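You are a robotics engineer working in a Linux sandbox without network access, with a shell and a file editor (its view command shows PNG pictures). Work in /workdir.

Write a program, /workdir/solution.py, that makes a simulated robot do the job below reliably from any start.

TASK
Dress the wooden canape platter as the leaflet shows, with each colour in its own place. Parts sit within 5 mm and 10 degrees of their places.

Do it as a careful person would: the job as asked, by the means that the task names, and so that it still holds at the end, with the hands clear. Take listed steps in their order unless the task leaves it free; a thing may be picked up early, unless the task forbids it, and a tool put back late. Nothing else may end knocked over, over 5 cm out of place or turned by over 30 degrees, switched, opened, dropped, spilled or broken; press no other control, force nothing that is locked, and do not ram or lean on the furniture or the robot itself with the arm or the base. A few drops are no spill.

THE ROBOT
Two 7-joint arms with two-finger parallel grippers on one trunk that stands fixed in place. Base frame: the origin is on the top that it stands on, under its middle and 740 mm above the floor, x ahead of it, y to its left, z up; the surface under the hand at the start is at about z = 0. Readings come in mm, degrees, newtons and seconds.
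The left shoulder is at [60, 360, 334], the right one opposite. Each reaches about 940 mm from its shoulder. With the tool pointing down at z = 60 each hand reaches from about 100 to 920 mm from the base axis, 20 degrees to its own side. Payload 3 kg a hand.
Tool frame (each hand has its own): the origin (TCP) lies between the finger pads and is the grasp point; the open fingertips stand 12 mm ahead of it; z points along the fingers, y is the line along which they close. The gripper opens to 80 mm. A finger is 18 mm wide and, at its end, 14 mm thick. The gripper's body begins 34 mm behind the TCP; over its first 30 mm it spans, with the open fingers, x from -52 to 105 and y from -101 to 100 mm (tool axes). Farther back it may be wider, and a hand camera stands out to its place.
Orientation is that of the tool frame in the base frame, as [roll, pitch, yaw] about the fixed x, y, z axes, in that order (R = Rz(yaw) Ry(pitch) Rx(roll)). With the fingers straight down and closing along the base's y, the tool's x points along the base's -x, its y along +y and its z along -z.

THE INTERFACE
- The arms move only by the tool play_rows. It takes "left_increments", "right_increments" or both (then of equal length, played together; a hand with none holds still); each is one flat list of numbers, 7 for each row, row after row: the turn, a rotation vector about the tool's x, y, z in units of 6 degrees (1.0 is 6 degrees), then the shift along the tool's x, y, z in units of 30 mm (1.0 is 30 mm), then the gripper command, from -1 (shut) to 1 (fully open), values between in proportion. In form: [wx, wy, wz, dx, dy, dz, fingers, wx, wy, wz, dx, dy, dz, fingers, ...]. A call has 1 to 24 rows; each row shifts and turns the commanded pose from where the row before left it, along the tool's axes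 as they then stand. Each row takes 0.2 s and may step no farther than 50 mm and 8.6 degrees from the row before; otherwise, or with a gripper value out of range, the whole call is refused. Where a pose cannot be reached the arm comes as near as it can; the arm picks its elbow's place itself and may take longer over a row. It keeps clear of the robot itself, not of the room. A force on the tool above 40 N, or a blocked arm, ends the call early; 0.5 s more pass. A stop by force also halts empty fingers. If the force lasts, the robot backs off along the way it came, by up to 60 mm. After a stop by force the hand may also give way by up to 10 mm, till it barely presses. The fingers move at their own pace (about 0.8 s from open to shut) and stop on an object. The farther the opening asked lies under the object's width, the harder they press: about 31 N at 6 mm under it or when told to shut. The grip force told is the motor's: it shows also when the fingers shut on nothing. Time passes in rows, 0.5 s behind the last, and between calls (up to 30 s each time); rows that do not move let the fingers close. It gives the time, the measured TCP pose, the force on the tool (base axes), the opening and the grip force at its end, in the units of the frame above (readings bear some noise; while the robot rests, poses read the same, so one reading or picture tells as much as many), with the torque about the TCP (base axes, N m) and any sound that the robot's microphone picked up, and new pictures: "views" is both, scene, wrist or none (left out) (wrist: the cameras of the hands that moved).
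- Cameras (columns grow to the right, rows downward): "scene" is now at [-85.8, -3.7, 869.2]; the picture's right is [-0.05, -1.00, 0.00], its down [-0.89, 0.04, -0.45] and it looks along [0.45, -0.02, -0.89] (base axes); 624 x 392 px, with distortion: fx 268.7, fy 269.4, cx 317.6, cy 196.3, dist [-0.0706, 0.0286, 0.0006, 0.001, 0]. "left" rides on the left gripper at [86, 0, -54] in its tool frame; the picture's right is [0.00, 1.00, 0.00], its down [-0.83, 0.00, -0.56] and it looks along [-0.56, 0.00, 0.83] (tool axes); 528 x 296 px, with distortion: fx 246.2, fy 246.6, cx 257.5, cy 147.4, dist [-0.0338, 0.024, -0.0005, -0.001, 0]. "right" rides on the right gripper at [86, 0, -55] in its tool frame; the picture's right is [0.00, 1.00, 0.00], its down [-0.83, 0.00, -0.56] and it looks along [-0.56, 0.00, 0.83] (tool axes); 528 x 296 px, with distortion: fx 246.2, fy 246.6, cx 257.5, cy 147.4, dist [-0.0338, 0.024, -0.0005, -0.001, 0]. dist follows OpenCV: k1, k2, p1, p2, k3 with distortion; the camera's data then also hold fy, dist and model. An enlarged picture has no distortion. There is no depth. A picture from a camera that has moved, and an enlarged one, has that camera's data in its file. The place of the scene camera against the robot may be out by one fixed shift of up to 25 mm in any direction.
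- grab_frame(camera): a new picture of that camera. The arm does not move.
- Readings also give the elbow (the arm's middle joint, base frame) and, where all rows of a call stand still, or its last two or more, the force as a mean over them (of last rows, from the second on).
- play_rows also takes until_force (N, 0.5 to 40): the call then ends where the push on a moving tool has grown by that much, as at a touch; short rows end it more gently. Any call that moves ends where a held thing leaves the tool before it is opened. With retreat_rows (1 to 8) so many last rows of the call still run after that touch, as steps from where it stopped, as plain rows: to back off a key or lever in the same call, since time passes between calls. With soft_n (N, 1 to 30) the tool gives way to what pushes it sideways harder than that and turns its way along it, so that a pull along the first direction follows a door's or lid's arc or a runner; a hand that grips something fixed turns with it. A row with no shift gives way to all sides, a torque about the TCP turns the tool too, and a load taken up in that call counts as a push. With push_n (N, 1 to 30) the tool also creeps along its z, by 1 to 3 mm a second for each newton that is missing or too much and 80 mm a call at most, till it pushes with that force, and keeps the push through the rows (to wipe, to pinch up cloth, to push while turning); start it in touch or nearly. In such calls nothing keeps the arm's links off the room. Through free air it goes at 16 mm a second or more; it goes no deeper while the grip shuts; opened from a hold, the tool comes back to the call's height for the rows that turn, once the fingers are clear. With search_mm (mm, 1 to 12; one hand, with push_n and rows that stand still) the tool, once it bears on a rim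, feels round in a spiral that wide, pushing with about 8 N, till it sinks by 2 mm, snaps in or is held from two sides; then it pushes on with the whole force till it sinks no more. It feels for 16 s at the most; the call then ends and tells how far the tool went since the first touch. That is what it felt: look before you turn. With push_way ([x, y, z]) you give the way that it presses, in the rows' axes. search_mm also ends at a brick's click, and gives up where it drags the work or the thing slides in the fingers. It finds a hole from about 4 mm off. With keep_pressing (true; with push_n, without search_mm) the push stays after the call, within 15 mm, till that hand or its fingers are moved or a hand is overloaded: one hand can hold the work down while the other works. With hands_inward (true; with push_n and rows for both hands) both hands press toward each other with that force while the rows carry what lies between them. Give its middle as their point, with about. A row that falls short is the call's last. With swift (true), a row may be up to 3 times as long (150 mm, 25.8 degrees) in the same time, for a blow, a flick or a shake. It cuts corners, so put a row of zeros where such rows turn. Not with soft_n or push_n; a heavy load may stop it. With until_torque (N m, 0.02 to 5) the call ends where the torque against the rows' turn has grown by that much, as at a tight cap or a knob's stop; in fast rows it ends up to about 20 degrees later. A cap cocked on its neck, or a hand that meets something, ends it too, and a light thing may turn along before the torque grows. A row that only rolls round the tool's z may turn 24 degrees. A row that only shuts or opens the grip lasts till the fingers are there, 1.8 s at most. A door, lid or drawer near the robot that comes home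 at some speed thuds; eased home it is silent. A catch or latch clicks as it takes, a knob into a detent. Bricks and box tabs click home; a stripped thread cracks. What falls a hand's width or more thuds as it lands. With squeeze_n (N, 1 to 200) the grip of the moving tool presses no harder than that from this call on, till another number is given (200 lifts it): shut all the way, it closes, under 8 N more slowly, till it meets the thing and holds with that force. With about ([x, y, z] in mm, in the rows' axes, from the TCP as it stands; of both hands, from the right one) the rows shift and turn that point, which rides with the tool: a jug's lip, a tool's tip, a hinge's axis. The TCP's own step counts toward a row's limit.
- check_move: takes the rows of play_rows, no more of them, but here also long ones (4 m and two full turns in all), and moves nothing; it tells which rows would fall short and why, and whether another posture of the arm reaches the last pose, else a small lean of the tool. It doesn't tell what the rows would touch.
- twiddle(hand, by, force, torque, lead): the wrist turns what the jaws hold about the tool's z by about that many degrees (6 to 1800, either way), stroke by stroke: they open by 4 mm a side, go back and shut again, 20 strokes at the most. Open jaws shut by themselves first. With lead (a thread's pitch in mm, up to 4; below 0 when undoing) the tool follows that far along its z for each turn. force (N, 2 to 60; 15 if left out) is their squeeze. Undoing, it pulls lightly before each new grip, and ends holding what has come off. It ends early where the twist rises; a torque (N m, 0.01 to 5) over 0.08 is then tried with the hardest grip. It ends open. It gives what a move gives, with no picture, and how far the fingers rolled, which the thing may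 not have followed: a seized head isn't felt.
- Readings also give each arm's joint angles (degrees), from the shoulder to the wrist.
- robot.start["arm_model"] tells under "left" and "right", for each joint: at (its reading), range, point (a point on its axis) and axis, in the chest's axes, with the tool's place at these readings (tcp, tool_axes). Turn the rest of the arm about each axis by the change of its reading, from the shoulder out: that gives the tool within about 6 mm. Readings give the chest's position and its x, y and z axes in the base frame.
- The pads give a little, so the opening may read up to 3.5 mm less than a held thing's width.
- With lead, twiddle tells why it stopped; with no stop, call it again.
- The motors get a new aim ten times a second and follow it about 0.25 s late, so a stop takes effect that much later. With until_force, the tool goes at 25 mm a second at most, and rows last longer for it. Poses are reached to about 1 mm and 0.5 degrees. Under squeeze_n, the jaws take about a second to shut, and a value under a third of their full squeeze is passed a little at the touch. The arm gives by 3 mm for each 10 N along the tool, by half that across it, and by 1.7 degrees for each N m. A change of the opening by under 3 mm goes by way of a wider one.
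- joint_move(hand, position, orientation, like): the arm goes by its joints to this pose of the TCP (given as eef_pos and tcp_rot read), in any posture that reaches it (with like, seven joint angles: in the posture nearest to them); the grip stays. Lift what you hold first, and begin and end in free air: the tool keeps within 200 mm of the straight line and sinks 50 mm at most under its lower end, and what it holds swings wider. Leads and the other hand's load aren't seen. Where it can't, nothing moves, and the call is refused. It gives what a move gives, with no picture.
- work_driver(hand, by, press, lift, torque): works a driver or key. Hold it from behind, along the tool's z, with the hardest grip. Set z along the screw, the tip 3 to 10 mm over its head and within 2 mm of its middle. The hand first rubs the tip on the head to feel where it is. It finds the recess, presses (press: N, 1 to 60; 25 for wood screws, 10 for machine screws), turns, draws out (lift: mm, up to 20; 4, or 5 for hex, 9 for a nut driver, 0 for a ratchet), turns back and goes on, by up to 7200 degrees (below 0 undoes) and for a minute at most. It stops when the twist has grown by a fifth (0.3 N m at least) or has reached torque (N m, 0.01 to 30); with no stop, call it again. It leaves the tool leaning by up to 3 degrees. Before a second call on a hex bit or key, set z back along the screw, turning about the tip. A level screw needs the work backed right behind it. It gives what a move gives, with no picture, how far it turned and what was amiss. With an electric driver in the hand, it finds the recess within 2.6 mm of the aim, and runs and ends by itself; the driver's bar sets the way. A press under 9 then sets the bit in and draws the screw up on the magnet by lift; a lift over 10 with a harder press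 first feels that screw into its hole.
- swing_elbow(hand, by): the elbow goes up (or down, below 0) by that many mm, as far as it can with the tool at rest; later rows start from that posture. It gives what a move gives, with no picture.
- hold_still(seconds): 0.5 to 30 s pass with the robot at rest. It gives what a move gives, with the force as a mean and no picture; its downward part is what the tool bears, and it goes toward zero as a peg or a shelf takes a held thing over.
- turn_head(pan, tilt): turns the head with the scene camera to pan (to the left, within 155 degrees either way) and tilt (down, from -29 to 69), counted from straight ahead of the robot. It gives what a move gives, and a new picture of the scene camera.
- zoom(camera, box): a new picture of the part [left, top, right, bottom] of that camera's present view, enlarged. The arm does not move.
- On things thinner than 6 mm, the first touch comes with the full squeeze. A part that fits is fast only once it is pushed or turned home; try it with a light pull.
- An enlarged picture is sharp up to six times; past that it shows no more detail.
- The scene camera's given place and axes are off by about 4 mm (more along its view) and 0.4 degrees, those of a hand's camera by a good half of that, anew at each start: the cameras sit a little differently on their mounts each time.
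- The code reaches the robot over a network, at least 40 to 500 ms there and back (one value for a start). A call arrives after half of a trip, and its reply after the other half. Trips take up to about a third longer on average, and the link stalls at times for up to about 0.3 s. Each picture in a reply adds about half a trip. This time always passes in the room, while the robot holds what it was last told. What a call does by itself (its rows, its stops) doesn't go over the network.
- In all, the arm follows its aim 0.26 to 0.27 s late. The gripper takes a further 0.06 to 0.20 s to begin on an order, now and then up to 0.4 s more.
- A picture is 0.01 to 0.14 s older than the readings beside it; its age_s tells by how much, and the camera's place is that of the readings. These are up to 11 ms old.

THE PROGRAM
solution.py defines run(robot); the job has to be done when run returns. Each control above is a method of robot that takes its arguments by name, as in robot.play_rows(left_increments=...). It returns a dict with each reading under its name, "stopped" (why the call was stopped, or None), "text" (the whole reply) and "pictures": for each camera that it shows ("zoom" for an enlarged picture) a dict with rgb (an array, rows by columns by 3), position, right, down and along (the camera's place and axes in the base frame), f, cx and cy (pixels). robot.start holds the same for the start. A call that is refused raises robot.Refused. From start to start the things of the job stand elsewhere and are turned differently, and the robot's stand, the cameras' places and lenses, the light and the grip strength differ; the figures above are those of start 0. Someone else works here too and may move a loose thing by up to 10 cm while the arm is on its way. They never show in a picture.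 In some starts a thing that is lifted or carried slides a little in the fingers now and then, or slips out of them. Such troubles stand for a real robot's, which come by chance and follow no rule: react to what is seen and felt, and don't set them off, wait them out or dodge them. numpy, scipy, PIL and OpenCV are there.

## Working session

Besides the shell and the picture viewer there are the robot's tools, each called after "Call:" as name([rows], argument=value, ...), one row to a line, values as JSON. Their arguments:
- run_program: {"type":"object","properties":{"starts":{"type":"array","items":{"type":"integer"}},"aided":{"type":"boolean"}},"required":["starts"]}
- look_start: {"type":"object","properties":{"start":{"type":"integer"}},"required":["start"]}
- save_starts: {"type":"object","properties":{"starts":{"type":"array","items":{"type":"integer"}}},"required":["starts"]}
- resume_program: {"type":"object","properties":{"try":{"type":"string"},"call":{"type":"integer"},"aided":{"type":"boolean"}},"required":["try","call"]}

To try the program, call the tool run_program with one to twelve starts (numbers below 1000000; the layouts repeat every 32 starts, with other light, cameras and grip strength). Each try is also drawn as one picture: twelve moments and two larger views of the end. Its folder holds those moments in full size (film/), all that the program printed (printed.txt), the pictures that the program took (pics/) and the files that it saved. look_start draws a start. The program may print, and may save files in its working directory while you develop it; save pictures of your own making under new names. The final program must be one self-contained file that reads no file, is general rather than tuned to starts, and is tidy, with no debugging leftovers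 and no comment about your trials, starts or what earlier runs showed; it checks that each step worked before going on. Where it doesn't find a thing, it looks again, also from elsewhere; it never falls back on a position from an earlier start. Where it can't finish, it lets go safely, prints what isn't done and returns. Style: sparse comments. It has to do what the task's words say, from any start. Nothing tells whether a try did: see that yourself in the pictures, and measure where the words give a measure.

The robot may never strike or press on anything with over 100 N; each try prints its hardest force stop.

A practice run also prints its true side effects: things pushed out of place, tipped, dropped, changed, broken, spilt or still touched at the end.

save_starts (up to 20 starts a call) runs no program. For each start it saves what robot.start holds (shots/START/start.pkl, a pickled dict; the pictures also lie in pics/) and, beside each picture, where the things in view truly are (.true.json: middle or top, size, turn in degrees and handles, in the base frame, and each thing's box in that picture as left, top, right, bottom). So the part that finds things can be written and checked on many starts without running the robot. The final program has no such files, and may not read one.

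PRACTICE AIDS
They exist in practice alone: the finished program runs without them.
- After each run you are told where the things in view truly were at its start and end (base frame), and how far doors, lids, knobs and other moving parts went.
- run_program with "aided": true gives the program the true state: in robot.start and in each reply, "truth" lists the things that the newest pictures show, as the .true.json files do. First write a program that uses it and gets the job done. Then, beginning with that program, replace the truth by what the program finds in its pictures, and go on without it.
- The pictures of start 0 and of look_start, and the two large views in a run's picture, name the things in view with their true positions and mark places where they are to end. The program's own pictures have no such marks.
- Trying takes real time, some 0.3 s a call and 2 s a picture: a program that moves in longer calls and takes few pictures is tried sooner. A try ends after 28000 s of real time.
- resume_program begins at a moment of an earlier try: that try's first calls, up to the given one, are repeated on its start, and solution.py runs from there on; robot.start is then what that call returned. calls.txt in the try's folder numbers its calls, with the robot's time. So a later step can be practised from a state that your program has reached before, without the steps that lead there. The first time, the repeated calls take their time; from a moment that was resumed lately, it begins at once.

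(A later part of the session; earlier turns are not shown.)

Call:
run_program(starts=[640,642,643,644,645,646,648,651,652,653,657,659])

```text
start 640: the program ran to its end; ended at 1276 s after 544 calls; force stops 0; side effects: none; picture: runs/044_start640/film.png
truly, at the start (base frame, mm): canape platter middle [390.0, 0.0, 24.0], turned -90.0 degrees; tart shell middle [372.0, 266.0, 12.0], turned 42.0 degrees; beetroot cup middle [129.0, -42.0, 11.0], turned 10.0 degrees; mozzarella pearl middle [103.0, -222.0, 11.0], turned -133.0 degrees; salmon cone middle [368.0, 410.0, 11.0], turned 97.0 degrees; tart shell middle [269.0, 2.0, 8.0], turned -27.0 degrees; cucumber cup middle [266.0, -79.0, 11.0], turned -154.0 degrees; cherry tomato middle [220.0, -397.0, 11.0], turned -155.0 degrees; avocado cone middle [454.0, 354.0, 11.0], turned 75.0 degrees; tart shell middle [619.0, 315.0, 8.0], turned -90.0 degrees; beetroot cup middle [472.0, -261.0, 15.0], turned 166.0 degrees; mozzarella pearl middle [182.0, -188.0, 11.0], turned 2.0 degrees; avocado cone middle [208.0, 103.0, 11.0], turned -89.0 degrees; tart shell middle [508.0, 138.0, 8.0], turned -20.0 degrees; cucumber cup middle [500.0, -71.0, 11.0], turned -124.0 degrees; cherry tomato middle [215.0, -299.0, 11.0], turned 99.0 degrees
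truly, at the end (base frame, mm): canape platter middle [390.0, 0.0, 24.0], turned -90.0 degrees; tart shell middle [360.0, -36.0, 23.0], turned 23.0 degrees; beetroot cup middle [360.0, 109.0, 30.0], turned 40.0 degrees; mozzarella pearl middle [103.0, -222.0, 11.0], turned -133.0 degrees; salmon cone middle [368.0, 410.0, 11.0], turned 97.0 degrees; tart shell middle [361.0, 108.0, 23.0], turned -25.0 degrees; cucumber cup middle [361.0, 35.0, 30.0], turned -136.0 degrees; cherry tomato middle [220.0, -397.0, 11.0], turned -155.0 degrees; avocado cone middle [454.0, 354.0, 11.0], turned 75.0 degrees; tart shell middle [360.0, -108.0, 23.0], turned 152.0 degrees; beetroot cup middle [450.0, -281.0, 19.0], turned 132.0 degrees; mozzarella pearl middle [182.0, -188.0, 11.0], turned 2.0 degrees; avocado cone middle [208.0, 103.0, 11.0], turned -89.0 degrees; tart shell middle [360.0, 36.0, 23.0], turned -35.0 degrees; cucumber cup middle [359.0, -108.0, 30.0], turned -133.0 degrees; cherry tomato middle [215.0, -299.0, 11.0], turned 99.0 degrees
the beetroot slipped out of the fingers
the beetroot was not caught
the beetroot was not caught
the beetroot was not caught
the beetroot was not caught
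the beetroot was not caught
the beetroot was not caught
the beetroot was not caught
the beetroot was not caught
the beetroot was not caught
the beetroot was not caught
the beetroot was not caught
the beetroot was not caught
the beetroot was not caught
the beetroot was not caught
the beetroot was not caught
the beetroot was not caught
the beetroot slipped out of the fingers
Giving up: the beetroot cannot be put in its place
Not done: the platter lacks beetroot, mozzarella, tomato, mozzarella, tomato, salmon, avocado, avocado, salmon.

start 642: the program ran to its end; ended at 1074 s after 467 calls; force stops 0; side effects: none; picture: runs/044_start642/film.png
truly, at the start (base frame, mm): canape platter middle [390.0, -100.0, 24.0], turned -90.0 degrees; tart shell middle [326.0, 145.0, 12.0], turned -34.0 degrees; beetroot cup middle [580.0, -372.0, 11.0], turned 58.0 degrees; mozzarella pearl middle [175.0, -177.0, 11.0], turned 156.0 degrees; salmon cone middle [505.0, 47.0, 11.0], turned 90.0 degrees; tart shell middle [166.0, -70.0, 8.0], turned 113.0 degrees; cucumber cup middle [492.0, -508.0, 11.0], turned -53.0 degrees; cherry tomato middle [509.0, -103.0, 11.0], turned -2.0 degrees; avocado cone middle [365.0, 318.0, 11.0], turned -23.0 degrees; tart shell middle [614.0, 182.0, 8.0], turned 171.0 degrees; beetroot cup middle [258.0, -106.0, 11.0], turned -17.0 degrees; mozzarella pearl middle [300.0, -495.0, 11.0], turned 33.0 degrees; avocado cone middle [505.0, -45.0, 11.0], turned 95.0 degrees; tart shell middle [511.0, 267.0, 8.0], turned 93.0 degrees; cucumber cup middle [529.0, -183.0, 11.0], turned -131.0 degrees; cherry tomato middle [545.0, -234.0, 11.0], turned -95.0 degrees
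truly, at the end (base frame, mm): canape platter middle [390.0, -100.0, 24.0], turned -90.0 degrees; tart shell middle [360.0, 8.0, 23.0], turned -42.0 degrees; beetroot cup middle [360.0, -136.0, 30.0], turned 111.0 degrees; mozzarella pearl middle [360.0, 8.0, 47.0], turned 160.0 degrees; salmon cone middle [434.0, 8.0, 67.0], turned -1.0 degrees; tart shell middle [359.0, -65.0, 23.0], turned 52.0 degrees; cucumber cup middle [360.0, -208.0, 30.0], turned 4.0 degrees; cherry tomato middle [361.0, -63.0, 47.0], turned -8.0 degrees; avocado cone middle [434.0, -136.0, 67.0], turned -136.0 degrees; tart shell middle [360.0, -134.0, 23.0], turned 81.0 degrees; beetroot cup middle [360.0, 9.0, 30.0], turned 4.0 degrees; mozzarella pearl middle [361.0, -136.0, 47.0], turned 82.0 degrees; avocado cone middle [434.0, -64.0, 67.0], turned -113.0 degrees; tart shell middle [360.0, -207.0, 23.0], turned 18.0 degrees; cucumber cup middle [361.0, -64.0, 30.0], turned -160.0 degrees; cherry tomato middle [361.0, -209.0, 47.0], turned -63.0 degrees
the mozzarella was not caught
the fingers do not get down to the salmon
The platter is dressed.

start 643: the program ran to its end; ended at 1225 s after 517 calls; force stops 0; side effects: none; picture: runs/044_start643/film.png
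truly, at the start (base frame, mm): canape platter middle [390.0, 50.0, 24.0], turned -90.0 degrees; tart shell middle [414.0, 452.0, 8.0], turned -90.0 degrees; beetroot cup middle [165.0, 11.0, 11.0], turned 123.0 degrees; mozzarella pearl middle [212.0, -67.0, 11.0], turned 106.0 degrees; salmon cone middle [612.0, 326.0, 11.0], turned 10.0 degrees; tart shell middle [121.0, 118.0, 8.0], turned 1.0 degrees; cucumber cup middle [455.0, -363.0, 11.0], turned 100.0 degrees; cherry tomato middle [223.0, -337.0, 11.0], turned 7.0 degrees; avocado cone middle [277.0, 159.0, 11.0], turned -116.0 degrees; tart shell middle [357.0, 363.0, 12.0], turned 124.0 degrees; beetroot cup middle [285.0, 58.0, 11.0], turned 103.0 degrees; mozzarella pearl middle [385.0, -363.0, 11.0], turned -76.0 degrees; avocado cone middle [507.0, 414.0, 11.0], turned 56.0 degrees; tart shell middle [212.0, 81.0, 8.0], turned 79.0 degrees; cucumber cup middle [280.0, -90.0, 11.0], turned 23.0 degrees; cherry tomato middle [228.0, 20.0, 11.0], turned 36.0 degrees
truly, at the end (base frame, mm): canape platter middle [390.0, 50.0, 24.0], turned -90.0 degrees; tart shell middle [361.0, -58.0, 23.0], turned 150.0 degrees; beetroot cup middle [360.0, 14.0, 30.0], turned 133.0 degrees; mozzarella pearl middle [361.0, 158.0, 47.0], turned 139.0 degrees; salmon cone middle [434.0, 158.0, 67.0], turned -152.0 degrees; tart shell middle [359.0, 85.0, 23.0], turned -45.0 degrees; cucumber cup middle [361.0, -61.0, 30.0], turned -33.0 degrees; cherry tomato middle [362.0, -61.0, 47.0], turned -47.0 degrees; avocado cone middle [434.0, 85.0, 67.0], turned -138.0 degrees; tart shell middle [360.0, 13.0, 23.0], turned 106.0 degrees; beetroot cup middle [360.0, 159.0, 30.0], turned 102.0 degrees; mozzarella pearl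 middle [361.0, 13.0, 47.0], turned -59.0 degrees; avocado cone middle [434.0, 14.0, 67.0], turned -145.0 degrees; tart shell middle [360.0, 160.0, 23.0], turned 120.0 degrees; cucumber cup middle [360.0, 86.0, 30.0], turned 46.0 degrees; cherry tomato middle [360.0, 87.0, 47.0], turned 67.0 degrees
the fingers do not get down to the tart
the tomato slipped out of the fingers
The platter is dressed.

start 644: the program ran to its end; ended at 1039 s after 491 calls; force stops 0; side effects: none; picture: runs/044_start644/film.png
truly, at the start (base frame, mm): canape platter middle [348.0, 28.0, 24.0], turned -176.0 degrees; tart shell middle [343.0, 393.0, 8.0], turned 69.0 degrees; beetroot cup middle [376.0, -353.0, 11.0], turned -41.0 degrees; mozzarella pearl middle [217.0, -196.0, 11.0], turned -5.0 degrees; salmon cone middle [144.0, 84.0, 11.0], turned -40.0 degrees; tart shell middle [185.0, 261.0, 8.0], turned 84.0 degrees; cucumber cup middle [378.0, -263.0, 15.0], turned -106.0 degrees; cherry tomato middle [133.0, -77.0, 11.0], turned -149.0 degrees; avocado cone middle [613.0, 364.0, 11.0], turned -77.0 degrees; tart shell middle [264.0, 435.0, 8.0], turned -166.0 degrees; beetroot cup middle [452.0, -271.0, 15.0], turned -10.0 degrees; mozzarella pearl middle [436.0, -93.0, 11.0], turned -39.0 degrees; avocado cone middle [452.0, 358.0, 11.0], turned -61.0 degrees; tart shell middle [351.0, 268.0, 12.0], turned -45.0 degrees; cucumber cup middle [246.0, -115.0, 11.0], turned 23.0 degrees; cherry tomato middle [410.0, -435.0, 11.0], turned 147.0 degrees
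truly, at the end (base frame, mm): canape platter middle [348.0, 28.0, 24.0], turned -176.0 degrees; tart shell middle [312.0, 56.0, 23.0], turned 110.0 degrees; beetroot cup middle [311.0, 55.0, 30.0], turned -42.0 degrees; mozzarella pearl middle [312.0, 55.0, 47.0], turned 28.0 degrees; salmon cone middle [459.0, -8.0, 67.0], turned -172.0 degrees; tart shell middle [381.0, 60.0, 23.0], turned 63.0 degrees; cucumber cup middle [239.0, 54.0, 30.0], turned -121.0 degrees; cherry tomato middle [382.0, 62.0, 47.0], turned -81.0 degrees; avocado cone middle [316.0, -18.0, 67.0], turned -164.0 degrees; tart shell middle [238.0, 52.0, 23.0], turned -144.0 degrees; beetroot cup middle [453.0, 66.0, 30.0], turned 12.0 degrees; mozzarella pearl middle [453.0, 66.0, 47.0], turned -21.0 degrees; avocado cone middle [387.0, -13.0, 67.0], turned 52.0 degrees; tart shell middle [453.0, 66.0, 23.0], turned -69.0 degrees; cucumber cup middle [382.0, 62.0, 30.0], turned 55.0 degrees; cherry tomato middle [239.0, 53.0, 47.0], turned -161.0 degrees
the fingers do not get down to the salmon
The platter is dressed.

start 645: the program ran to its end; ended at 998 s after 515 calls; force stops 0; side effects: none; picture: runs/044_start645/film.png
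truly, at the start (base frame, mm): canape platter middle [390.0, 0.0, 24.0], turned -90.0 degrees; tart shell middle [420.0, 404.0, 8.0], turned -97.0 degrees; beetroot cup middle [476.0, -292.0, 15.0], turned 133.0 degrees; mozzarella pearl middle [501.0, -21.0, 11.0], turned 80.0 degrees; salmon cone middle [506.0, 352.0, 11.0], turned -177.0 degrees; tart shell middle [153.0, 143.0, 8.0], turned -110.0 degrees; cucumber cup middle [194.0, -265.0, 11.0], turned 165.0 degrees; cherry tomato middle [172.0, -16.0, 11.0], turned -32.0 degrees; avocado cone middle [623.0, 268.0, 11.0], turned 147.0 degrees; tart shell middle [118.0, 252.0, 8.0], turned -96.0 degrees; beetroot cup middle [379.0, -420.0, 11.0], turned 134.0 degrees; mozzarella pearl middle [528.0, -66.0, 11.0], turned -18.0 degrees; avocado cone middle [537.0, 150.0, 11.0], turned -61.0 degrees; tart shell middle [271.0, 12.0, 8.0], turned 153.0 degrees; cucumber cup middle [525.0, 49.0, 11.0], turned 59.0 degrees; cherry tomato middle [249.0, -134.0, 11.0], turned 10.0 degrees
truly, at the end (base frame, mm): canape platter middle [390.0, 0.0, 24.0], turned -90.0 degrees; tart shell middle [361.0, -35.0, 23.0], turned 164.0 degrees; beetroot cup middle [359.0, 108.0, 30.0], turned 139.0 degrees; mozzarella pearl middle [360.0, 107.0, 47.0], turned 61.0 degrees; salmon cone middle [434.0, 108.0, 67.0], turned -24.0 degrees; tart shell middle [359.0, 34.0, 23.0], turned -137.0 degrees; cucumber cup middle [360.0, -108.0, 30.0], turned 142.0 degrees; cherry tomato middle [361.0, 32.0, 47.0], turned 8.0 degrees; avocado cone middle [434.0, -36.0, 67.0], turned -141.0 degrees; tart shell middle [360.0, -107.0, 23.0], turned -58.0 degrees; beetroot cup middle [360.0, -37.0, 30.0], turned -156.0 degrees; mozzarella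 pearl middle [361.0, -37.0, 47.0], turned -31.0 degrees; avocado cone middle [434.0, 36.0, 67.0], turned -142.0 degrees; tart shell middle [359.0, 107.0, 23.0], turned 145.0 degrees; cucumber cup middle [361.0, 32.0, 30.0], turned 45.0 degrees; cherry tomato middle [359.0, -108.0, 47.0], turned 25.0 degrees
the fingers do not get down to the tart
the salmon does not go into its place
The platter is dressed.

start 646: the program ran to its end; ended at 1636 s after 603 calls; force stops 0; side effects: none; picture: runs/044_start646/film.png
truly, at the start (base frame, mm): canape platter middle [354.0, -350.0, 24.0], turned -92.0 degrees; tart shell middle [321.0, -97.0, 12.0], turned 68.0 degrees; beetroot cup middle [464.0, -357.0, 11.0], turned 20.0 degrees; salmon cone middle [665.0, -56.0, 11.0], turned -127.0 degrees; tart shell middle [227.0, -72.0, 12.0], turned 86.0 degrees; cherry tomato middle [479.0, -420.0, 11.0], turned 176.0 degrees; avocado cone middle [176.0, 101.0, 11.0], turned 23.0 degrees; tart shell middle [373.0, 42.0, 8.0], turned 4.0 degrees; beetroot cup middle [464.0, -280.0, 11.0], turned 174.0 degrees; mozzarella pearl middle [630.0, -599.0, 11.0], turned -106.0 degrees; avocado cone middle [493.0, 23.0, 11.0], turned 15.0 degrees; tart shell middle [184.0, -231.0, 8.0], turned -158.0 degrees; cucumber cup middle [309.0, -751.0, 11.0], turned 93.0 degrees; cherry tomato middle [513.0, -635.0, 11.0], turned 56.0 degrees; salmon cone middle [21.0, -166.0, 11.0], turned 12.0 degrees; cone stand middle [445.0, -100.0, 15.0], turned -90.0 degrees
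truly, at the end (base frame, mm): canape platter middle [354.0, -350.0, 24.0], turned -92.0 degrees; tart shell middle [324.0, -314.0, 23.0], turned 99.0 degrees; beetroot cup middle [322.0, -385.0, 30.0], turned 30.0 degrees; mozzarella pearl middle [323.0, -385.0, 47.0], turned -146.0 degrees; salmon cone middle [665.0, -56.0, 11.0], turned -127.0 degrees; tart shell middle [323.0, -385.0, 23.0], turned 87.0 degrees; cucumber cup middle [325.0, -311.0, 30.0], turned 140.0 degrees; cherry tomato middle [325.0, -312.0, 47.0], turned -156.0 degrees; avocado cone middle [176.0, 101.0, 11.0], turned 23.0 degrees; tart shell middle [321.0, -457.0, 23.0], turned -95.0 degrees; beetroot cup middle [327.0, -240.0, 30.0], turned -174.0 degrees; mozzarella pearl middle [630.0, -599.0, 11.0], turned -106.0 degrees; avocado cone middle [493.0, 23.0, 11.0], turned 15.0 degrees; tart shell middle [327.0, -241.0, 23.0], turned -140.0 degrees; cucumber cup middle [321.0, -458.0, 30.0], turned 122.0 degrees; cherry tomato middle [321.0, -458.0, 47.0], turned 46.0 degrees
the beetroot does not go into its place
the mozzarella is no longer where it was
the mozzarella does not go into its place
the mozzarella does not go into its place
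the mozzarella is no longer where it was
the mozzarella is no longer where it was
the mozzarella is no longer where it was
the mozzarella is no longer where it was
the mozzarella is no longer where it was
the mozzarella is no longer where it was
the mozzarella is no longer where it was
the mozzarella is no longer where it was
the mozzarella is no longer where it was
the mozzarella is no longer where it was
the mozzarella is no longer where it was
the mozzarella is no longer where it was
the mozzarella is no longer where it was
the mozzarella is no longer where it was
the mozzarella is no longer where it was
the mozzarella is no longer where it was
Giving up: the mozzarella cannot be put in its place
Not done: the platter lacks mozzarella, salmon, avocado, avocado, salmon.

start 648: the program ran to its end; ended at 944 s after 442 calls; force stops 0; side effects: none; picture: runs/044_start648/film.png
truly, at the start (base frame, mm): canape platter middle [370.0, -106.0, 24.0], turned -179.0 degrees; tart shell middle [151.0, 174.0, 8.0], turned -49.0 degrees; beetroot cup middle [383.0, -484.0, 11.0], turned 81.0 degrees; mozzarella pearl middle [366.0, -230.0, 11.0], turned -31.0 degrees; salmon cone middle [580.0, 236.0, 11.0], turned -112.0 degrees; tart shell middle [138.0, 81.0, 8.0], turned 144.0 degrees; cucumber cup middle [117.0, -233.0, 11.0], turned -125.0 degrees; cherry tomato middle [420.0, -390.0, 15.0], turned 90.0 degrees; avocado cone middle [421.0, 304.0, 11.0], turned -50.0 degrees; tart shell middle [289.0, 144.0, 12.0], turned 111.0 degrees; beetroot cup middle [565.0, -449.0, 11.0], turned -37.0 degrees; mozzarella pearl middle [435.0, -501.0, 11.0], turned -29.0 degrees; avocado cone middle [277.0, 44.0, 15.0], turned -31.0 degrees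; tart shell middle [616.0, 121.0, 8.0], turned 2.0 degrees; cherry tomato middle [519.0, -209.0, 11.0], turned -110.0 degrees; salmon cone middle [481.0, -1.0, 11.0], turned -25.0 degrees
truly, at the end (base frame, mm): canape platter middle [370.0, -106.0, 24.0], turned -179.0 degrees; tart shell middle [334.0, -76.0, 23.0], turned -30.0 degrees; beetroot cup middle [334.0, -77.0, 30.0], turned 141.0 degrees; mozzarella pearl middle [477.0, -75.0, 47.0], turned 0.0 degrees; salmon cone middle [262.0, -151.0, 67.0], turned -4.0 degrees; tart shell middle [405.0, -77.0, 23.0], turned 106.0 degrees; cucumber cup middle [405.0, -78.0, 30.0], turned -146.0 degrees; cherry tomato middle [262.0, -81.0, 47.0], turned 157.0 degrees; avocado cone middle [335.0, -151.0, 67.0], turned 43.0 degrees; tart shell middle [260.0, -79.0, 23.0], turned 148.0 degrees; beetroot cup middle [479.0, -75.0, 30.0], turned 4.0 degrees; mozzarella pearl middle [334.0, -77.0, 47.0], turned 30.0 degrees; avocado cone middle [406.0, -149.0, 67.0], turned -174.0 degrees; tart shell middle [477.0, -75.0, 23.0], turned 20.0 degrees; cucumber cup middle [262.0, -81.0, 30.0], turned 4.0 degrees; cherry tomato middle [404.0, -77.0, 47.0], turned -80.0 degrees
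the tart was not caught
The platter is dressed.

start 651: the program ran to its end; ended at 865 s after 464 calls; force stops 0; side effects: none; picture: runs/044_start651/film.png
truly, at the start (base frame, mm): canape platter middle [381.0, 10.0, 24.0], turned -87.0 degrees; tart shell middle [255.0, 326.0, 12.0], turned 113.0 degrees; beetroot cup middle [510.0, -113.0, 11.0], turned -95.0 degrees; mozzarella pearl middle [180.0, -254.0, 11.0], turned -35.0 degrees; salmon cone middle [471.0, 359.0, 11.0], turned -91.0 degrees; tart shell middle [351.0, 336.0, 12.0], turned -12.0 degrees; cucumber cup middle [216.0, 11.0, 11.0], turned 169.0 degrees; cherry tomato middle [190.0, -131.0, 11.0], turned 96.0 degrees; avocado cone middle [493.0, -15.0, 11.0], turned 129.0 degrees; tart shell middle [637.0, 273.0, 8.0], turned 138.0 degrees; beetroot cup middle [159.0, -55.0, 11.0], turned 96.0 degrees; mozzarella pearl middle [273.0, 20.0, 11.0], turned 103.0 degrees; avocado cone middle [359.0, 408.0, 11.0], turned 57.0 degrees; tart shell middle [235.0, 110.0, 8.0], turned 133.0 degrees; cucumber cup middle [359.0, -313.0, 15.0], turned 173.0 degrees; cherry tomato middle [509.0, -65.0, 11.0], turned -55.0 degrees
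truly, at the end (base frame, mm): canape platter middle [381.0, 10.0, 24.0], turned -87.0 degrees; tart shell middle [353.0, -27.0, 23.0], turned -134.0 degrees; beetroot cup middle [352.0, -29.0, 30.0], turned -118.0 degrees; mozzarella pearl middle [352.0, -30.0, 47.0], turned -46.0 degrees; salmon cone middle [419.0, 120.0, 67.0], turned 20.0 degrees; tart shell middle [349.0, 43.0, 23.0], turned -47.0 degrees; cucumber cup middle [349.0, 44.0, 30.0], turned -180.0 degrees; cherry tomato middle [356.0, -100.0, 47.0], turned 124.0 degrees; avocado cone middle [423.0, 49.0, 67.0], turned -145.0 degrees; tart shell middle [356.0, -99.0, 23.0], turned 48.0 degrees; beetroot cup middle [346.0, 116.0, 30.0], turned 116.0 degrees; mozzarella pearl middle [346.0, 117.0, 47.0], turned 114.0 degrees; avocado cone middle [426.0, -24.0, 67.0], turned -121.0 degrees; tart shell middle [345.0, 116.0, 23.0], turned -168.0 degrees; cucumber cup middle [357.0, -99.0, 30.0], turned 177.0 degrees; cherry tomato middle [350.0, 44.0, 47.0], turned -57.0 degrees
the cucumber was not caught
the mozzarella slipped out of the fingers
The platter is dressed.

start 652: the program ran to its end; ended at 1032 s after 509 calls; force stops 0; side effects: none; picture: runs/044_start652/film.png
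truly, at the start (base frame, mm): canape platter middle [379.0, -102.0, 24.0], turned -89.0 degrees; tart shell middle [260.0, 236.0, 12.0], turned 53.0 degrees; beetroot cup middle [261.0, -58.0, 11.0], turned -95.0 degrees; mozzarella pearl middle [253.0, -3.0, 11.0], turned 123.0 degrees; salmon cone middle [629.0, 189.0, 11.0], turned -83.0 degrees; tart shell middle [176.0, -15.0, 8.0], turned -112.0 degrees; cucumber cup middle [197.0, -138.0, 11.0], turned -157.0 degrees; cherry tomato middle [530.0, -242.0, 11.0], turned 1.0 degrees; avocado cone middle [516.0, 254.0, 11.0], turned -44.0 degrees; tart shell middle [150.0, 159.0, 8.0], turned 123.0 degrees; beetroot cup middle [230.0, -384.0, 11.0], turned -87.0 degrees; mozzarella pearl middle [599.0, -354.0, 11.0], turned -62.0 degrees; avocado cone middle [503.0, -122.0, 11.0], turned 10.0 degrees; tart shell middle [372.0, 155.0, 12.0], turned -37.0 degrees; cucumber cup middle [317.0, -402.0, 15.0], turned -85.0 degrees; cherry tomato middle [630.0, -440.0, 11.0], turned -62.0 degrees
truly, at the end (base frame, mm): canape platter middle [379.0, -102.0, 24.0], turned -89.0 degrees; tart shell middle [352.0, -211.0, 23.0], turned 79.0 degrees; beetroot cup middle [345.0, 5.0, 30.0], turned -108.0 degrees; mozzarella pearl middle [346.0, 6.0, 47.0], turned 133.0 degrees; salmon cone middle [424.0, -209.0, 67.0], turned -88.0 degrees; tart shell middle [348.0, -65.0, 23.0], turned -111.0 degrees; cucumber cup middle [348.0, -64.0, 30.0], turned 180.0 degrees; cherry tomato middle [348.0, -64.0, 47.0], turned 146.0 degrees; avocado cone middle [424.0, -137.0, 67.0], turned 33.0 degrees; tart shell middle [350.0, -139.0, 23.0], turned 152.0 degrees; beetroot cup middle [350.0, -140.0, 30.0], turned -7.0 degrees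; mozzarella pearl middle [350.0, -139.0, 47.0], turned 8.0 degrees; avocado cone middle [422.0, -65.0, 67.0], turned -125.0 degrees; tart shell middle [347.0, 5.0, 23.0], turned -56.0 degrees; cucumber cup middle [352.0, -213.0, 30.0], turned -3.0 degrees; cherry tomato middle [352.0, -212.0, 47.0], turned 22.0 degrees
the mozzarella is no longer where it was
the tomato has gone from its place
the tomato has left its place
the salmon slipped out of the fingers
The platter is dressed.

start 653: the program ran to its end; ended at 909 s after 462 calls; force stops 0; side effects: none; picture: runs/044_start653/film.png
truly, at the start (base frame, mm): canape platter middle [365.0, -104.0, 24.0], turned -91.0 degrees; tart shell middle [537.0, 37.0, 8.0], turned 21.0 degrees; beetroot cup middle [526.0, -53.0, 11.0], turned -100.0 degrees; mozzarella pearl middle [470.0, -93.0, 11.0], turned 167.0 degrees; salmon cone middle [599.0, 274.0, 11.0], turned 179.0 degrees; tart shell middle [188.0, -99.0, 8.0], turned 19.0 degrees; cucumber cup middle [361.0, -329.0, 15.0], turned 158.0 degrees; cherry tomato middle [556.0, -356.0, 11.0], turned 112.0 degrees; avocado cone middle [473.0, 271.0, 11.0], turned 99.0 degrees; tart shell middle [417.0, 288.0, 8.0], turned -71.0 degrees; beetroot cup middle [316.0, -405.0, 15.0], turned -105.0 degrees; mozzarella pearl middle [150.0, -164.0, 11.0], turned 123.0 degrees; avocado cone middle [662.0, 187.0, 11.0], turned 24.0 degrees; tart shell middle [167.0, 194.0, 8.0], turned 141.0 degrees; cucumber cup middle [533.0, -270.0, 11.0], turned -178.0 degrees; cherry tomato middle [485.0, -244.0, 11.0], turned 118.0 degrees
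truly, at the end (base frame, mm): canape platter middle [365.0, -104.0, 24.0], turned -91.0 degrees; tart shell middle [337.0, 5.0, 23.0], turned -15.0 degrees; beetroot cup middle [338.0, 5.0, 30.0], turned -140.0 degrees; mozzarella pearl middle [338.0, 4.0, 47.0], turned 157.0 degrees; salmon cone middle [407.0, -213.0, 67.0], turned -79.0 degrees; tart shell middle [332.0, -212.0, 23.0], turned 21.0 degrees; cucumber cup middle [337.0, -68.0, 30.0], turned 169.0 degrees; cherry tomato middle [333.0, -212.0, 47.0], turned -164.0 degrees; avocado cone middle [411.0, -69.0, 67.0], turned -145.0 degrees; tart shell middle [334.0, -139.0, 23.0], turned -121.0 degrees; beetroot cup middle [336.0, -141.0, 30.0], turned -153.0 degrees; mozzarella pearl middle [335.0, -141.0, 47.0], turned 142.0 degrees; avocado cone middle [409.0, -142.0, 67.0], turned -108.0 degrees; tart shell middle [336.0, -68.0, 23.0], turned -168.0 degrees; cucumber cup middle [333.0, -213.0, 30.0], turned 159.0 degrees; cherry tomato middle [336.0, -69.0, 47.0], turned 98.0 degrees
the tart is no longer where it was
The platter is dressed.

start 657: the program ran to its end; ended at 1044 s after 464 calls; force stops 0; side effects: none; picture: runs/044_start657/film.png
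truly, at the start (base frame, mm): canape platter middle [335.0, 7.0, 24.0], turned -180.0 degrees; tart shell middle [162.0, 261.0, 8.0], turned -179.0 degrees; beetroot cup middle [168.0, -282.0, 11.0], turned 14.0 degrees; mozzarella pearl middle [580.0, -292.0, 11.0], turned 5.0 degrees; salmon cone middle [552.0, 31.0, 11.0], turned -38.0 degrees; tart shell middle [277.0, 180.0, 12.0], turned 106.0 degrees; cucumber cup middle [363.0, -161.0, 11.0], turned 115.0 degrees; cherry tomato middle [460.0, -455.0, 11.0], turned 28.0 degrees; avocado cone middle [613.0, 361.0, 11.0], turned -36.0 degrees; tart shell middle [604.0, 206.0, 8.0], turned 175.0 degrees; beetroot cup middle [414.0, -218.0, 11.0], turned -125.0 degrees; mozzarella pearl middle [178.0, -213.0, 11.0], turned -2.0 degrees; avocado cone middle [527.0, 111.0, 11.0], turned 100.0 degrees; tart shell middle [357.0, 179.0, 12.0], turned 140.0 degrees; cucumber cup middle [261.0, -164.0, 11.0], turned 89.0 degrees; cherry tomato middle [287.0, -114.0, 11.0], turned 126.0 degrees
truly, at the end (base frame, mm): canape platter middle [335.0, 7.0, 24.0], turned -180.0 degrees; tart shell middle [300.0, 37.0, 23.0], turned -80.0 degrees; beetroot cup middle [300.0, 35.0, 30.0], turned -33.0 degrees; mozzarella pearl middle [444.0, 37.0, 47.0], turned 64.0 degrees; salmon cone middle [227.0, -38.0, 67.0], turned 150.0 degrees; tart shell middle [370.0, 36.0, 23.0], turned 105.0 degrees; cucumber cup middle [371.0, 36.0, 30.0], turned 145.0 degrees; cherry tomato middle [227.0, 36.0, 47.0], turned 91.0 degrees; avocado cone middle [299.0, -38.0, 67.0], turned -164.0 degrees; tart shell middle [227.0, 36.0, 23.0], turned 56.0 degrees; beetroot cup middle [444.0, 37.0, 30.0], turned -107.0 degrees; mozzarella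 pearl middle [300.0, 33.0, 48.0], turned -70.0 degrees; avocado cone middle [372.0, -37.0, 67.0], turned 11.0 degrees; tart shell middle [442.0, 37.0, 23.0], turned 140.0 degrees; cucumber cup middle [226.0, 36.0, 30.0], turned 118.0 degrees; cherry tomato middle [370.0, 36.0, 47.0], turned 146.0 degrees
The platter is dressed.

start 659: the program ran to its end; ended at 1271 s after 482 calls; force stops 0; side effects: none; picture: runs/044_start659/film.png
truly, at the start (base frame, mm): canape platter middle [390.0, -400.0, 24.0], turned -90.0 degrees; tart shell middle [202.0, -241.0, 8.0], turned 126.0 degrees; beetroot cup middle [660.0, -713.0, 11.0], turned 68.0 degrees; mozzarella pearl middle [602.0, -732.0, 11.0], turned -174.0 degrees; salmon cone middle [299.0, -6.0, 11.0], turned 115.0 degrees; tart shell middle [361.0, -61.0, 12.0], turned 172.0 degrees; cucumber cup middle [138.0, -704.0, 11.0], turned 27.0 degrees; cherry tomato middle [571.0, -672.0, 11.0], turned -58.0 degrees; avocado cone middle [270.0, -386.0, 11.0], turned 177.0 degrees; tart shell middle [468.0, -44.0, 8.0], turned 56.0 degrees; beetroot cup middle [154.0, -447.0, 11.0], turned 93.0 degrees; mozzarella pearl middle [204.0, -482.0, 11.0], turned 98.0 degrees; avocado cone middle [630.0, -34.0, 11.0], turned -30.0 degrees; tart shell middle [527.0, -431.0, 8.0], turned -138.0 degrees; cucumber cup middle [153.0, -565.0, 11.0], turned -11.0 degrees; cherry tomato middle [412.0, -786.0, 11.0], turned 117.0 degrees
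truly, at the end (base frame, mm): canape platter middle [390.0, -400.0, 24.0], turned -90.0 degrees; tart shell middle [360.0, -293.0, 23.0], turned 110.0 degrees; beetroot cup middle [360.0, -436.0, 30.0], turned 146.0 degrees; mozzarella pearl middle [361.0, -436.0, 47.0], turned 114.0 degrees; salmon cone middle [434.0, -291.0, 67.0], turned 47.0 degrees; tart shell middle [361.0, -434.0, 23.0], turned 139.0 degrees; cucumber cup middle [361.0, -508.0, 30.0], turned 70.0 degrees; cherry tomato middle [361.0, -364.0, 47.0], turned 1.0 degrees; avocado cone middle [434.0, -363.0, 67.0], turned 118.0 degrees; tart shell middle [360.0, -509.0, 23.0], turned -42.0 degrees; beetroot cup middle [360.0, -292.0, 30.0], turned -146.0 degrees; mozzarella pearl middle [361.0, -292.0, 47.0], turned 138.0 degrees; avocado cone middle [434.0, -436.0, 67.0], turned -1.0 degrees; tart shell middle [361.0, -365.0, 23.0], turned -147.0 degrees; cucumber cup middle [362.0, -364.0, 30.0], turned 38.0 degrees; cherry tomato middle [360.0, -508.0, 47.0], turned 127.0 degrees
the mozzarella was not caught
The platter is dressed.
```

```bash
cd /workdir; grep -n "slipped" runs/044_start640/log.txt; awk 'NR>=60 && NR<=125' runs/044_start640/log.txt | cut -c1-200
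```

```text
81:[412s v43] PRINT the beetroot slipped out of the fingers
214:[1263s v114] PRINT the beetroot slipped out of the fingers
[302s v35] hover beetroot left [128.7 -42.8   8.7] tilt 0.1 yaw 7.2 score 0.77  
[313s v35] lowered [-0.2  1.3 -0.1] False
[316s v35] shut 28.5
[320s v36] held beetroot left [360.7 108.9  95. ] tilt 0.2 yaw 96.6 score 0.95  | shift(tool) [ 0.1  0.1 -0.8] prior tilt 0.3 yaw 93.1  open 28.5 s0 0.95
[330s v36] lowered [ 0.8 -0.2  0.2] False
[334s v37] placed beetroot left [360.4 109.2  29.5] tilt 0.0 yaw 60.6 score 1.00  | off [-0.1  0.9  0. ]
[341s v38] plan cucumber left [266.3 -78.7  11.9] (np.float64(2.3), True, array([  -0.,   -0., -100.]), 53)
[348s v39] hover cucumber left [266.3 -78.9  11.1] tilt 0.1 yaw 99.0 score 1.00  
[358s v39] lowered [-0.1 -0.2  0.9] False
[361s v39] shut 28.6
[365s v40] held cucumber left [360.4  37.1  94.5] tilt 0.2 yaw 137.7 score 0.95  | shift(tool) [ 0.4  0.2 -0.4] prior tilt 0.2 yaw 130.1  open 28.6 s0 0.95
[375s v40] lowered [ 0.8 -0.9  0.5] True
[379s v41] placed cucumber left [361.2  35.6  29.5] tilt 0.0 yaw 80.9 score 1.00  | off [ 0.9 -0.7  0. ]
[386s v42] leaflet 0 [578.  -15.6  -1.4] [ 0.2 -0.   0. ] 0.48780487804878053
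[386s v42] plan beetroot left [ 471.8 -261.    13.7] (np.float64(2.2), True, array([  -0.,   -0., -100.]), 53)
[393s v43] hover beetroot left [ 473.6 -260.    12.7] tilt 0.1 yaw 67.1 score 0.93  
[403s v43] lowered [-1.2 -0.5 -0.4] False
[406s v43] shut 27.9
[410s v43] posture left [ 46.  34.   8. 106.  -4.  41.  49.] [ 11.  19.  -9. -32.   6.  13.   7.]
[410s v43] stopped joint_move stopped (left hand): the held thing left the tool; the commanded pose is now the measured one
[412s v43] left 0.1
[412s v43] PRINT the beetroot slipped out of the fingers
[416s v44] platter [390.1   0.2 -90.2] 0.8 0.23799402852629709
[416s v44] placed beetroot left [360.6 109.7  29.5] tilt 0.0 yaw 136.8 score 1.00  | off [0.1 1.4 0. ]
[416s v44] placed cucumber left [360.5  36.2  29.5] tilt 0.0 yaw 147.5 score 1.00  | off [ 0.2 -0.   0. ]
[416s v44] placed tart left [359.6 -35.1  22.3] tilt 0.0 yaw 32.8 score 1.00  | off [-0.6  0.6  0. ]
[416s v44] placed tart left [ 359.2 -107.5   22.3] tilt 0.0 yaw 57.8 score 1.00  | off [-0.7  0.2  0. ]
[421s v45] leaflet 0 [578.  -15.6  -1.4] [0.5 0.  0. ] 0.6603773584905661
[424s v46] way up beetroot [-0. -0. -1.]
[424s v46] plan beetroot left [ 453.7 -210.9   13.7] (np.float64(17.6), False, array([ 59.,  27., -77.]), 53)
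[442s v47] hover beetroot left [ 454.3 -210.7   14. ] tilt 179.5 yaw -133.6 score 0.97  
[452s v47] lowered [-1.   0.7  1.2] False
[458s v47] shut 35.0
[461s v47] PRINT the beetroot was not caught
[469s v49] leaflet 0 [578.5 -15.5  -1.4] [0.4 0.  0. ] 0.0
[472s v50] way up beetroot [ 0.  0. -1.]
[472s v50] plan beetroot left [ 456.6 -213.9   14. ] (np.float64(16.5), False, array([ 55.,  34., -76.]), 53)
[485s v51] hover beetroot left [ 454.  -213.2   14.4] tilt 179.7 yaw 163.0 score 0.97  
[495s v51] lowered [ 1.1  0.7 -0. ] False
[501s v51] shut 35.7
[504s v51] PRINT the beetroot was not caught
[507s v52] leaflet 0 [578.5 -15.5  -1.4] [0.3 0.2 0. ] 0.6875
[507s v52] plan cucumber left [500.5 -70.2  11.7] (np.float64(2.3), True, array([   0.,   -0., -100.]), 53)
[514s v53] hover cucumber left [500.2 -70.2  11.3] tilt 0.1 yaw 149.2 score 0.90  
[524s v53] lowered [-0.2  0.4  0.4] False
[527s v53] shut 28.7
[532s v54] held cucumber left [ 359.3 -107.5   95.2] tilt 0.4 yaw -160.8 score 1.00  | shift(tool) [ 0.5  0.1 -0.2] prior tilt 0.4 yaw -161.7  open 28.7 s0 1.00
[542s v54] lowered [-0.4 -0.   1.3] False
[546s v55] placed cucumber left [ 359.6 -108.1   29.5] tilt 0.0 yaw 91.6 score 1.00  | off [-0.4 -0.4  0. ]
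[552s v56] leaflet 0 [578.7 -15.4  -1.3] [0.4 0.1 0. ] 0.5660377358490566
[555s v57] way up beetroot [-0. -0. -1.]
[555s v57] plan beetroot left [ 454.8 -217.2   13.6] (np.float64(17.2), False, array([ 59.,  26., -77.]), 53)
[573s v58] hover beetroot left [ 455.  -217.5   13.7] tilt 179.5 yaw -150.8 score 1.00  
[583s v58] lowered [0.6 0.1 0.1] False
[589s v58] shut 34.6
[592s v58] PRINT the beetroot was not caught
[600s v60] leaflet 0 [579.1 -15.3  -1.3] [0.3 0.  0. ] 0.9166666666666666
[602s v61] way up beetroot [ 0.  0. -1.]
[602s v61] plan beetroot left [ 456.2 -220.3   13.8] (np.float64(16.8), False, array([ 58.,  28., -76.]), 53)
[616s v62] hover beetroot left [ 455.9 -220.4   14.1] tilt 179.6 yaw -160.1 score 0.97  
[626s v62] lowered [-0.6 -0.3 -0.2] False
[632s v62] shut 35.4
[635s v62] PRINT the beetroot was not caught
[643s v64] leaflet 0 [579.4 -15.3  -1.3] [ 0.3 -0.   0. ] 1.0
[646s v65] way up beetroot [ 0.  0. -1.]
[646s v65] plan beetroot left [ 458.  -223.3   13.8] (np.float64(16.7), False, array([ 53.,  37., -76.]), 53)
```

```bash
cd /workdir && cat src/f_parts.py src/i_hand.py
```

```text
# ---------------------------------------------------------------- finding the parts

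SHARP = 620  # parts are told apart up to this far from a camera


def part_outline(part, view):
    heights, radii = part.profile.T
    frame = swing(UP, part.axis)
    eye = (view.position - part.foot) @ frame
    slopes = np.diff(radii) / np.diff(heights)
    # A face shows where the cosine of its bearing from the eye exceeds its limit; first and last are the ends.
    limits = np.r_[FAR * np.sign(eye[2] - heights[0]),
                   (radii[:-1] + slopes * (eye[2] - heights[:-1])) / max(length(eye[:2]), 1e-3),
                   FAR * np.sign(heights[-1] - eye[2])]
    toward, points, tangents = unit(eye * [1, 1, 0]), [], []
    for j, (height, radius) in enumerate(part.profile):
        out = ring(int(6 + radius))
        points.append(out * radius + height * UP)
        tangents.append(np.cross(UP, out) * ((out @ toward > limits[j]) != (out @ toward > limits[j + 1]))[:, None])
    for j, (slope, limit) in enumerate(zip(slopes, limits[1:])):
        count = int(1 + (heights[j + 1] - heights[j]) / 5)
        rise = (heights[j + 1] - heights[j]) * (np.arange(count)[:, None] + 0.5) / count
        cosine = np.clip(limit, -1, 1)
        for side in (-1, 1):
            out = toward * cosine + side * np.sqrt(1 - cosine ** 2) * np.cross(UP, toward)
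            points.append(out * (radii[j] + slope * rise) + (heights[j] + rise) * UP)
            tangents.append(np.tile((UP + slope * out) * (abs(limit) < 1), (count, 1)))
    points = np.vstack(points) @ frame.T + part.foot
    return [(points, np.vstack(tangents) @ frame.T * (points[:, 2:] > part.hidden_under), part.middle, part.kind)]


def fit_part(views, guess, slack, spans, axes=None):
    """The part's place from its outline; slack is for shifts along the axes and swings about their y and across it."""
    if axes is None:
        axes = turn("z", np.degrees(np.arctan2(guess.axis[1], guess.axis[0])))
    side = unit(axes[:, 1] - (axes[:, 1] @ guess.axis) * guess.axis)
    swings = np.stack([np.cross(guess.axis, side), side])

    def part(x):
        axis = unit(guess.axis + np.radians(x[3:]) @ swings)
        return replace(guess, foot=guess.middle + axes @ x[:3] - axis * guess.profile[-1, 0] / 2, axis=axis)

    x, shares = fit_outline(views, lambda x, view: part_outline(part(x), view), np.zeros(5), slack, spans)
    score = shares.min() ** (3 if guess.shape == "ball" else 1)
    return replace(part(x), score=score, seen_from=length(views[-1].position - guess.middle))


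def fit_resting(view, guess):
    span = max(3.0, 1500 / length(guess.middle - view.position))
    return fit_part([view], guess, [8, 8, 2] + ([4, 8] if guess.lying else [0.5, 0.5]), [span, 2, 2])


def same_part(view, old, new):
    """Whether two sightings are of one part; a cone of which only the filling shows may be fitted anywhere on that ray."""
    rays = [unit(part.foot + 80 * part.axis - view.position) for part in (old, new)]
    return new.kind == old.kind and (old.distance(new.middle) < 10 or (old.shape == "cone" and angle(*rays) < 3))


def roughness(view):
    """A function that tells, for points over the table, how much of an edge the picture has there."""
    edges = np.hypot(*np.gradient(cv2.GaussianBlur(np.log(view.raw[..., 2] + 20), (0, 0), 1)))
    rough = 6 * ramp(cv2.dilate(edges, np.ones((3, 3))), 0.02, 0.1) * view.open
    return lambda points: view.at(rough, points * [1, 1, 0] + 8 * UP)


def disc(inner, outer):
    cells = lattice(np.arange(-outer, outer + 1), np.arange(-outer, outer + 1), [0])
    return cells[(length(cells) >= inner) & (length(cells) <= outer)]


def peaks(grid, score, least, apart):
    top = (score > least) & (score == ndimage.maximum_filter(score, int(2 * apart / grid.step) + 1))
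    return grid.points[top][np.argsort(-score[top])][:6]


def cone_guesses(view, kind, filling):
    """Cones, lying or standing, that could have their filling on the ray through this point."""
    def on_ray(z):
        return filling + (view.position - filling) * (z - filling[2]) / (view.position[2] - filling[2])

    wafer, axes = view.like("tart"), np.cos(np.radians(10)) * ring(72) + np.sin(np.radians(10)) * UP
    stem = on_ray(18) - axes[:, None] * np.arange(18, 70, 4)[:, None]
    cover = view.at(cv2.blur(wafer, (3, 3)), stem).mean(1)
    best = ndimage.gaussian_filter1d(cover, 1.5, mode="wrap").argmax()
    lying = [Part(kind, on_ray(18) - 80 * axes[best], axes[best])] if cover[best] > 0.4 else []
    return lying + [Part(kind, on_ray(top - 10) - 80 * UP) for top in (94, 112)]


def lying_guesses(cup):
    """How a cup may lie on its side where it seems to stand."""
    centre = cup.foot + cup.width / 2 * UP
    return [Part(cup.kind, centre - axis * cup.profile[-1, 0] / 2, axis) for axis in ring(12)[:6]]


def open_above(view, cup):
    """Whether an enlarged picture of a standing cup shows the inner edge of its rim."""
    top = fit_part([view], cup, [3, 3, 0.3, 0.1, 0.1], [20, 8, 5]).middle + cup.profile[-1, 0] / 2 * UP
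    light = view.at(np.log(view.raw[..., 2] + 10), top + np.arange(10.5, 13.1, 0.25)[:, None, None] * ring(48))
    return np.median(np.abs(light[2:] - light[:-2]).max(0)) > 0.045


def find_parts(view, grid, floor, tumbled, kinds=SHAPE):
    """The parts that a picture shows on the grid.

    floor tells the height of what they stand on; cups of the kinds in tumbled may lie on their side.
    """
    found, pixels = [], view.project(grid.points + 14 * UP)
    unknown = 1 - read(view.open, pixels)
    for kind in kinds:
        shape = SHAPE[kind]
        radius = {"tart": 24, "cup": 14, "ball": 11, "cone": 11}[shape]
        pale, score = kind == "mozzarella", 0
        for colour in [kind] + ["mozzarella on steel"] * pale:
            like = read(view.like(colour) * view.open, pixels)
            around = grid.mean(like + pale * unknown, disc(radius + 5, radius + 11))
            score = np.maximum(score, grid.mean(like, disc(0, int(0.85 * radius))) - around)
        for point in peaks(grid, score, 0.55 if pale else 0.25, radius):
            point = point + 14 * UP
            if shape == "cone":
                guesses = cone_guesses(view, kind, point)
            else:
                ground = floor(point)
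                point = point + (view.position - point) * (ground - 2) / (view.position[2] - 14)
                guesses = [Part(kind, np.r_[point[:2], ground])]
            others = lying_guesses(guesses[0]) if shape == "cup" and kind in tumbled else []
            fits = [fit_resting(view, guess) for guess in guesses + others]
            found.append(max(fits, key=lambda part: part.score - 0.1 * (part.lying and shape != "cone")))
    kept = []
    for part in sorted(found, key=lambda part: -part.score):
        if part.score > 0.45 and all(other.distance(part.middle) > 5 for other in kept):
            kept.append(part)
    return kept


# ---------------------------------------------------------------- moving and looking

PARKED = np.array([0.0, -34, 0, 109, 0, 120, 0])
SQUEEZE = 10


class Trouble(Exception):
    """A step did not work out."""


class NoWay(Trouble):
    """The arm cannot get there; nothing has happened."""


class Slipped(Trouble):
    def __init__(self, text, place):
        super().__init__(text)
        self.place = place * [1, 1, 0]


class Link:
    """The robot and its latest readings."""

    def __init__(self, robot):
        self.robot, self.state = robot, robot.start

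    def ask(self, control, **arguments):
        try:
            return getattr(self.robot, control)(**arguments)
        except self.robot.Refused as refusal:
            raise NoWay(f"{control} was refused: {refusal}") from None

    def call(self, control, **arguments):
        self.state = self.ask(control, **arguments)
        return self.state["stopped"]


class Hand:
    def __init__(self, link, name):
        self.link, self.name, self.arm = link, name, Arm(link.state, name)
        self.grip, self.held, self.taken, self.tint = 80.0, None, None, None
        self.mount = camera_mount(link.state["pictures"][name], self.pose, self.opening)

    @property
    def pose(self):
        angles = self.link.state[f"{self.name}_tcp_rot"]
        return np.array(self.link.state[f"{self.name}_eef_pos"]), turn("xyz", angles)

    @property
    def joints(self):
        return np.array(self.link.state[f"{self.name}_joint angles"])

    @property
    def opening(self):
        return self.link.state[f"{self.name}_opening"]

    @property
    def parked(self):
        return length(self.pose[0] - self.arm.pose(PARKED)[0][0]) < 15

    @property
    def load(self):
        """The held part in the base frame."""
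        p, R = self.pose
        return self.held.moved(R, p)

    def move(self, control, **arguments):
        """Tells why the move was stopped, if it was. A part that has only shifted in the fingers counts as held."""
        stopped = self.link.call(control, **arguments)
        if self.held and stopped and "left the tool" in stopped:
            self.link.call("hold_still", seconds=1.5)
            note("left", self.opening)
        if self.held and self.opening < 5:
            kind, self.held = self.held.kind, None
            raise Slipped(f"the {kind} slipped out of the fingers", self.pose[0])
        return stopped

    def rows(self, rows, **options):
        flat = [float(value) for row in rows for value in (*row, self.grip / 40 - 1)]
        return self.move("play_rows", **{f"{self.name}_increments": flat}, **options)

    def line(self, p, R=None, step=20, **options):
        """Move straight to a pose; tells why the move was stopped, if it was."""
        here, axes = self.pose
        spin = np.zeros(3) if R is None else Rotation.from_matrix(axes.T @ R).as_rotvec(degrees=True)
        count = int(min(max(length(p - here) / step, length(spin) / 5) + 1, 24))
        rows = []
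        for _ in range(count):
            rows.append([*(spin / count / 6), *((p - here) @ axes / count / 30)])
            axes = axes @ Rotation.from_rotvec(spin / count, degrees=True).as_matrix()
        return self.rows(rows, **options)

    def rise(self, by, step=20):
        if stopped := self.line(self.pose[0] + by * UP, step=step):
            raise Trouble(stopped)

    def set_fingers(self, opening):
        if abs(min(opening, 80) - self.grip) > 0.5:
            self.grip = min(opening, 80)
            self.rows([np.zeros(6)] * 2, squeeze_n=SQUEEZE)

    def joint_move(self, goal):
        """Go straight through joint space, in steps short enough to leave the robot no other way."""
        start = self.joints
        if np.abs(goal - start).max() < 0.3:
            return
        for q in np.linspace(start, goal, int(np.abs((goal - start) / [40, 40, 50, 40, 70, 70, 120]).max()) + 2)[1:]:
            (p,), (R,) = self.arm.pose(q)
            try:
                stopped = self.move("joint_move", hand=self.name, position=p.tolist(), like=q.tolist(),
                                    orientation=Rotation.from_matrix(R).as_euler("xyz", degrees=True).tolist())
            except NoWay:  # rows go where the robot refuses to plan by its joints
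                poses = zip(*self.arm.pose(np.linspace(self.joints, q, 6)[1:]))
                stopped = next(filter(None, (self.line(*pose) for pose in poses)), None)
                if not stopped and length(self.pose[0] - p) > 6:
                    raise
            if stopped:
                raise Trouble(stopped)

    def view(self):
        picture = self.link.ask("grab_frame", camera=self.name)["pictures"][self.name]
        view = View(picture, self.pose, self.opening, self.mount, self.tint)
        if self.tint is None:
            self.tint = view.tint
        return view

    def enlarged(self, view, point, radius):
        """An enlarged picture of what lies around a point in this hand's present view."""
        middle, half = view.project(point), radius * view.focal / length(view.position - point)
        box = np.clip([middle - half, middle + half], 0, view.open.shape[::-1]).astype(int)
        picture = self.link.ask("zoom", camera=self.name, box=box.ravel().tolist())["pictures"]["zoom"]
        return View(picture, self.pose, self.opening, (self.mount[0], self.pose[1].T @ camera_axes(picture)), self.tint)
```

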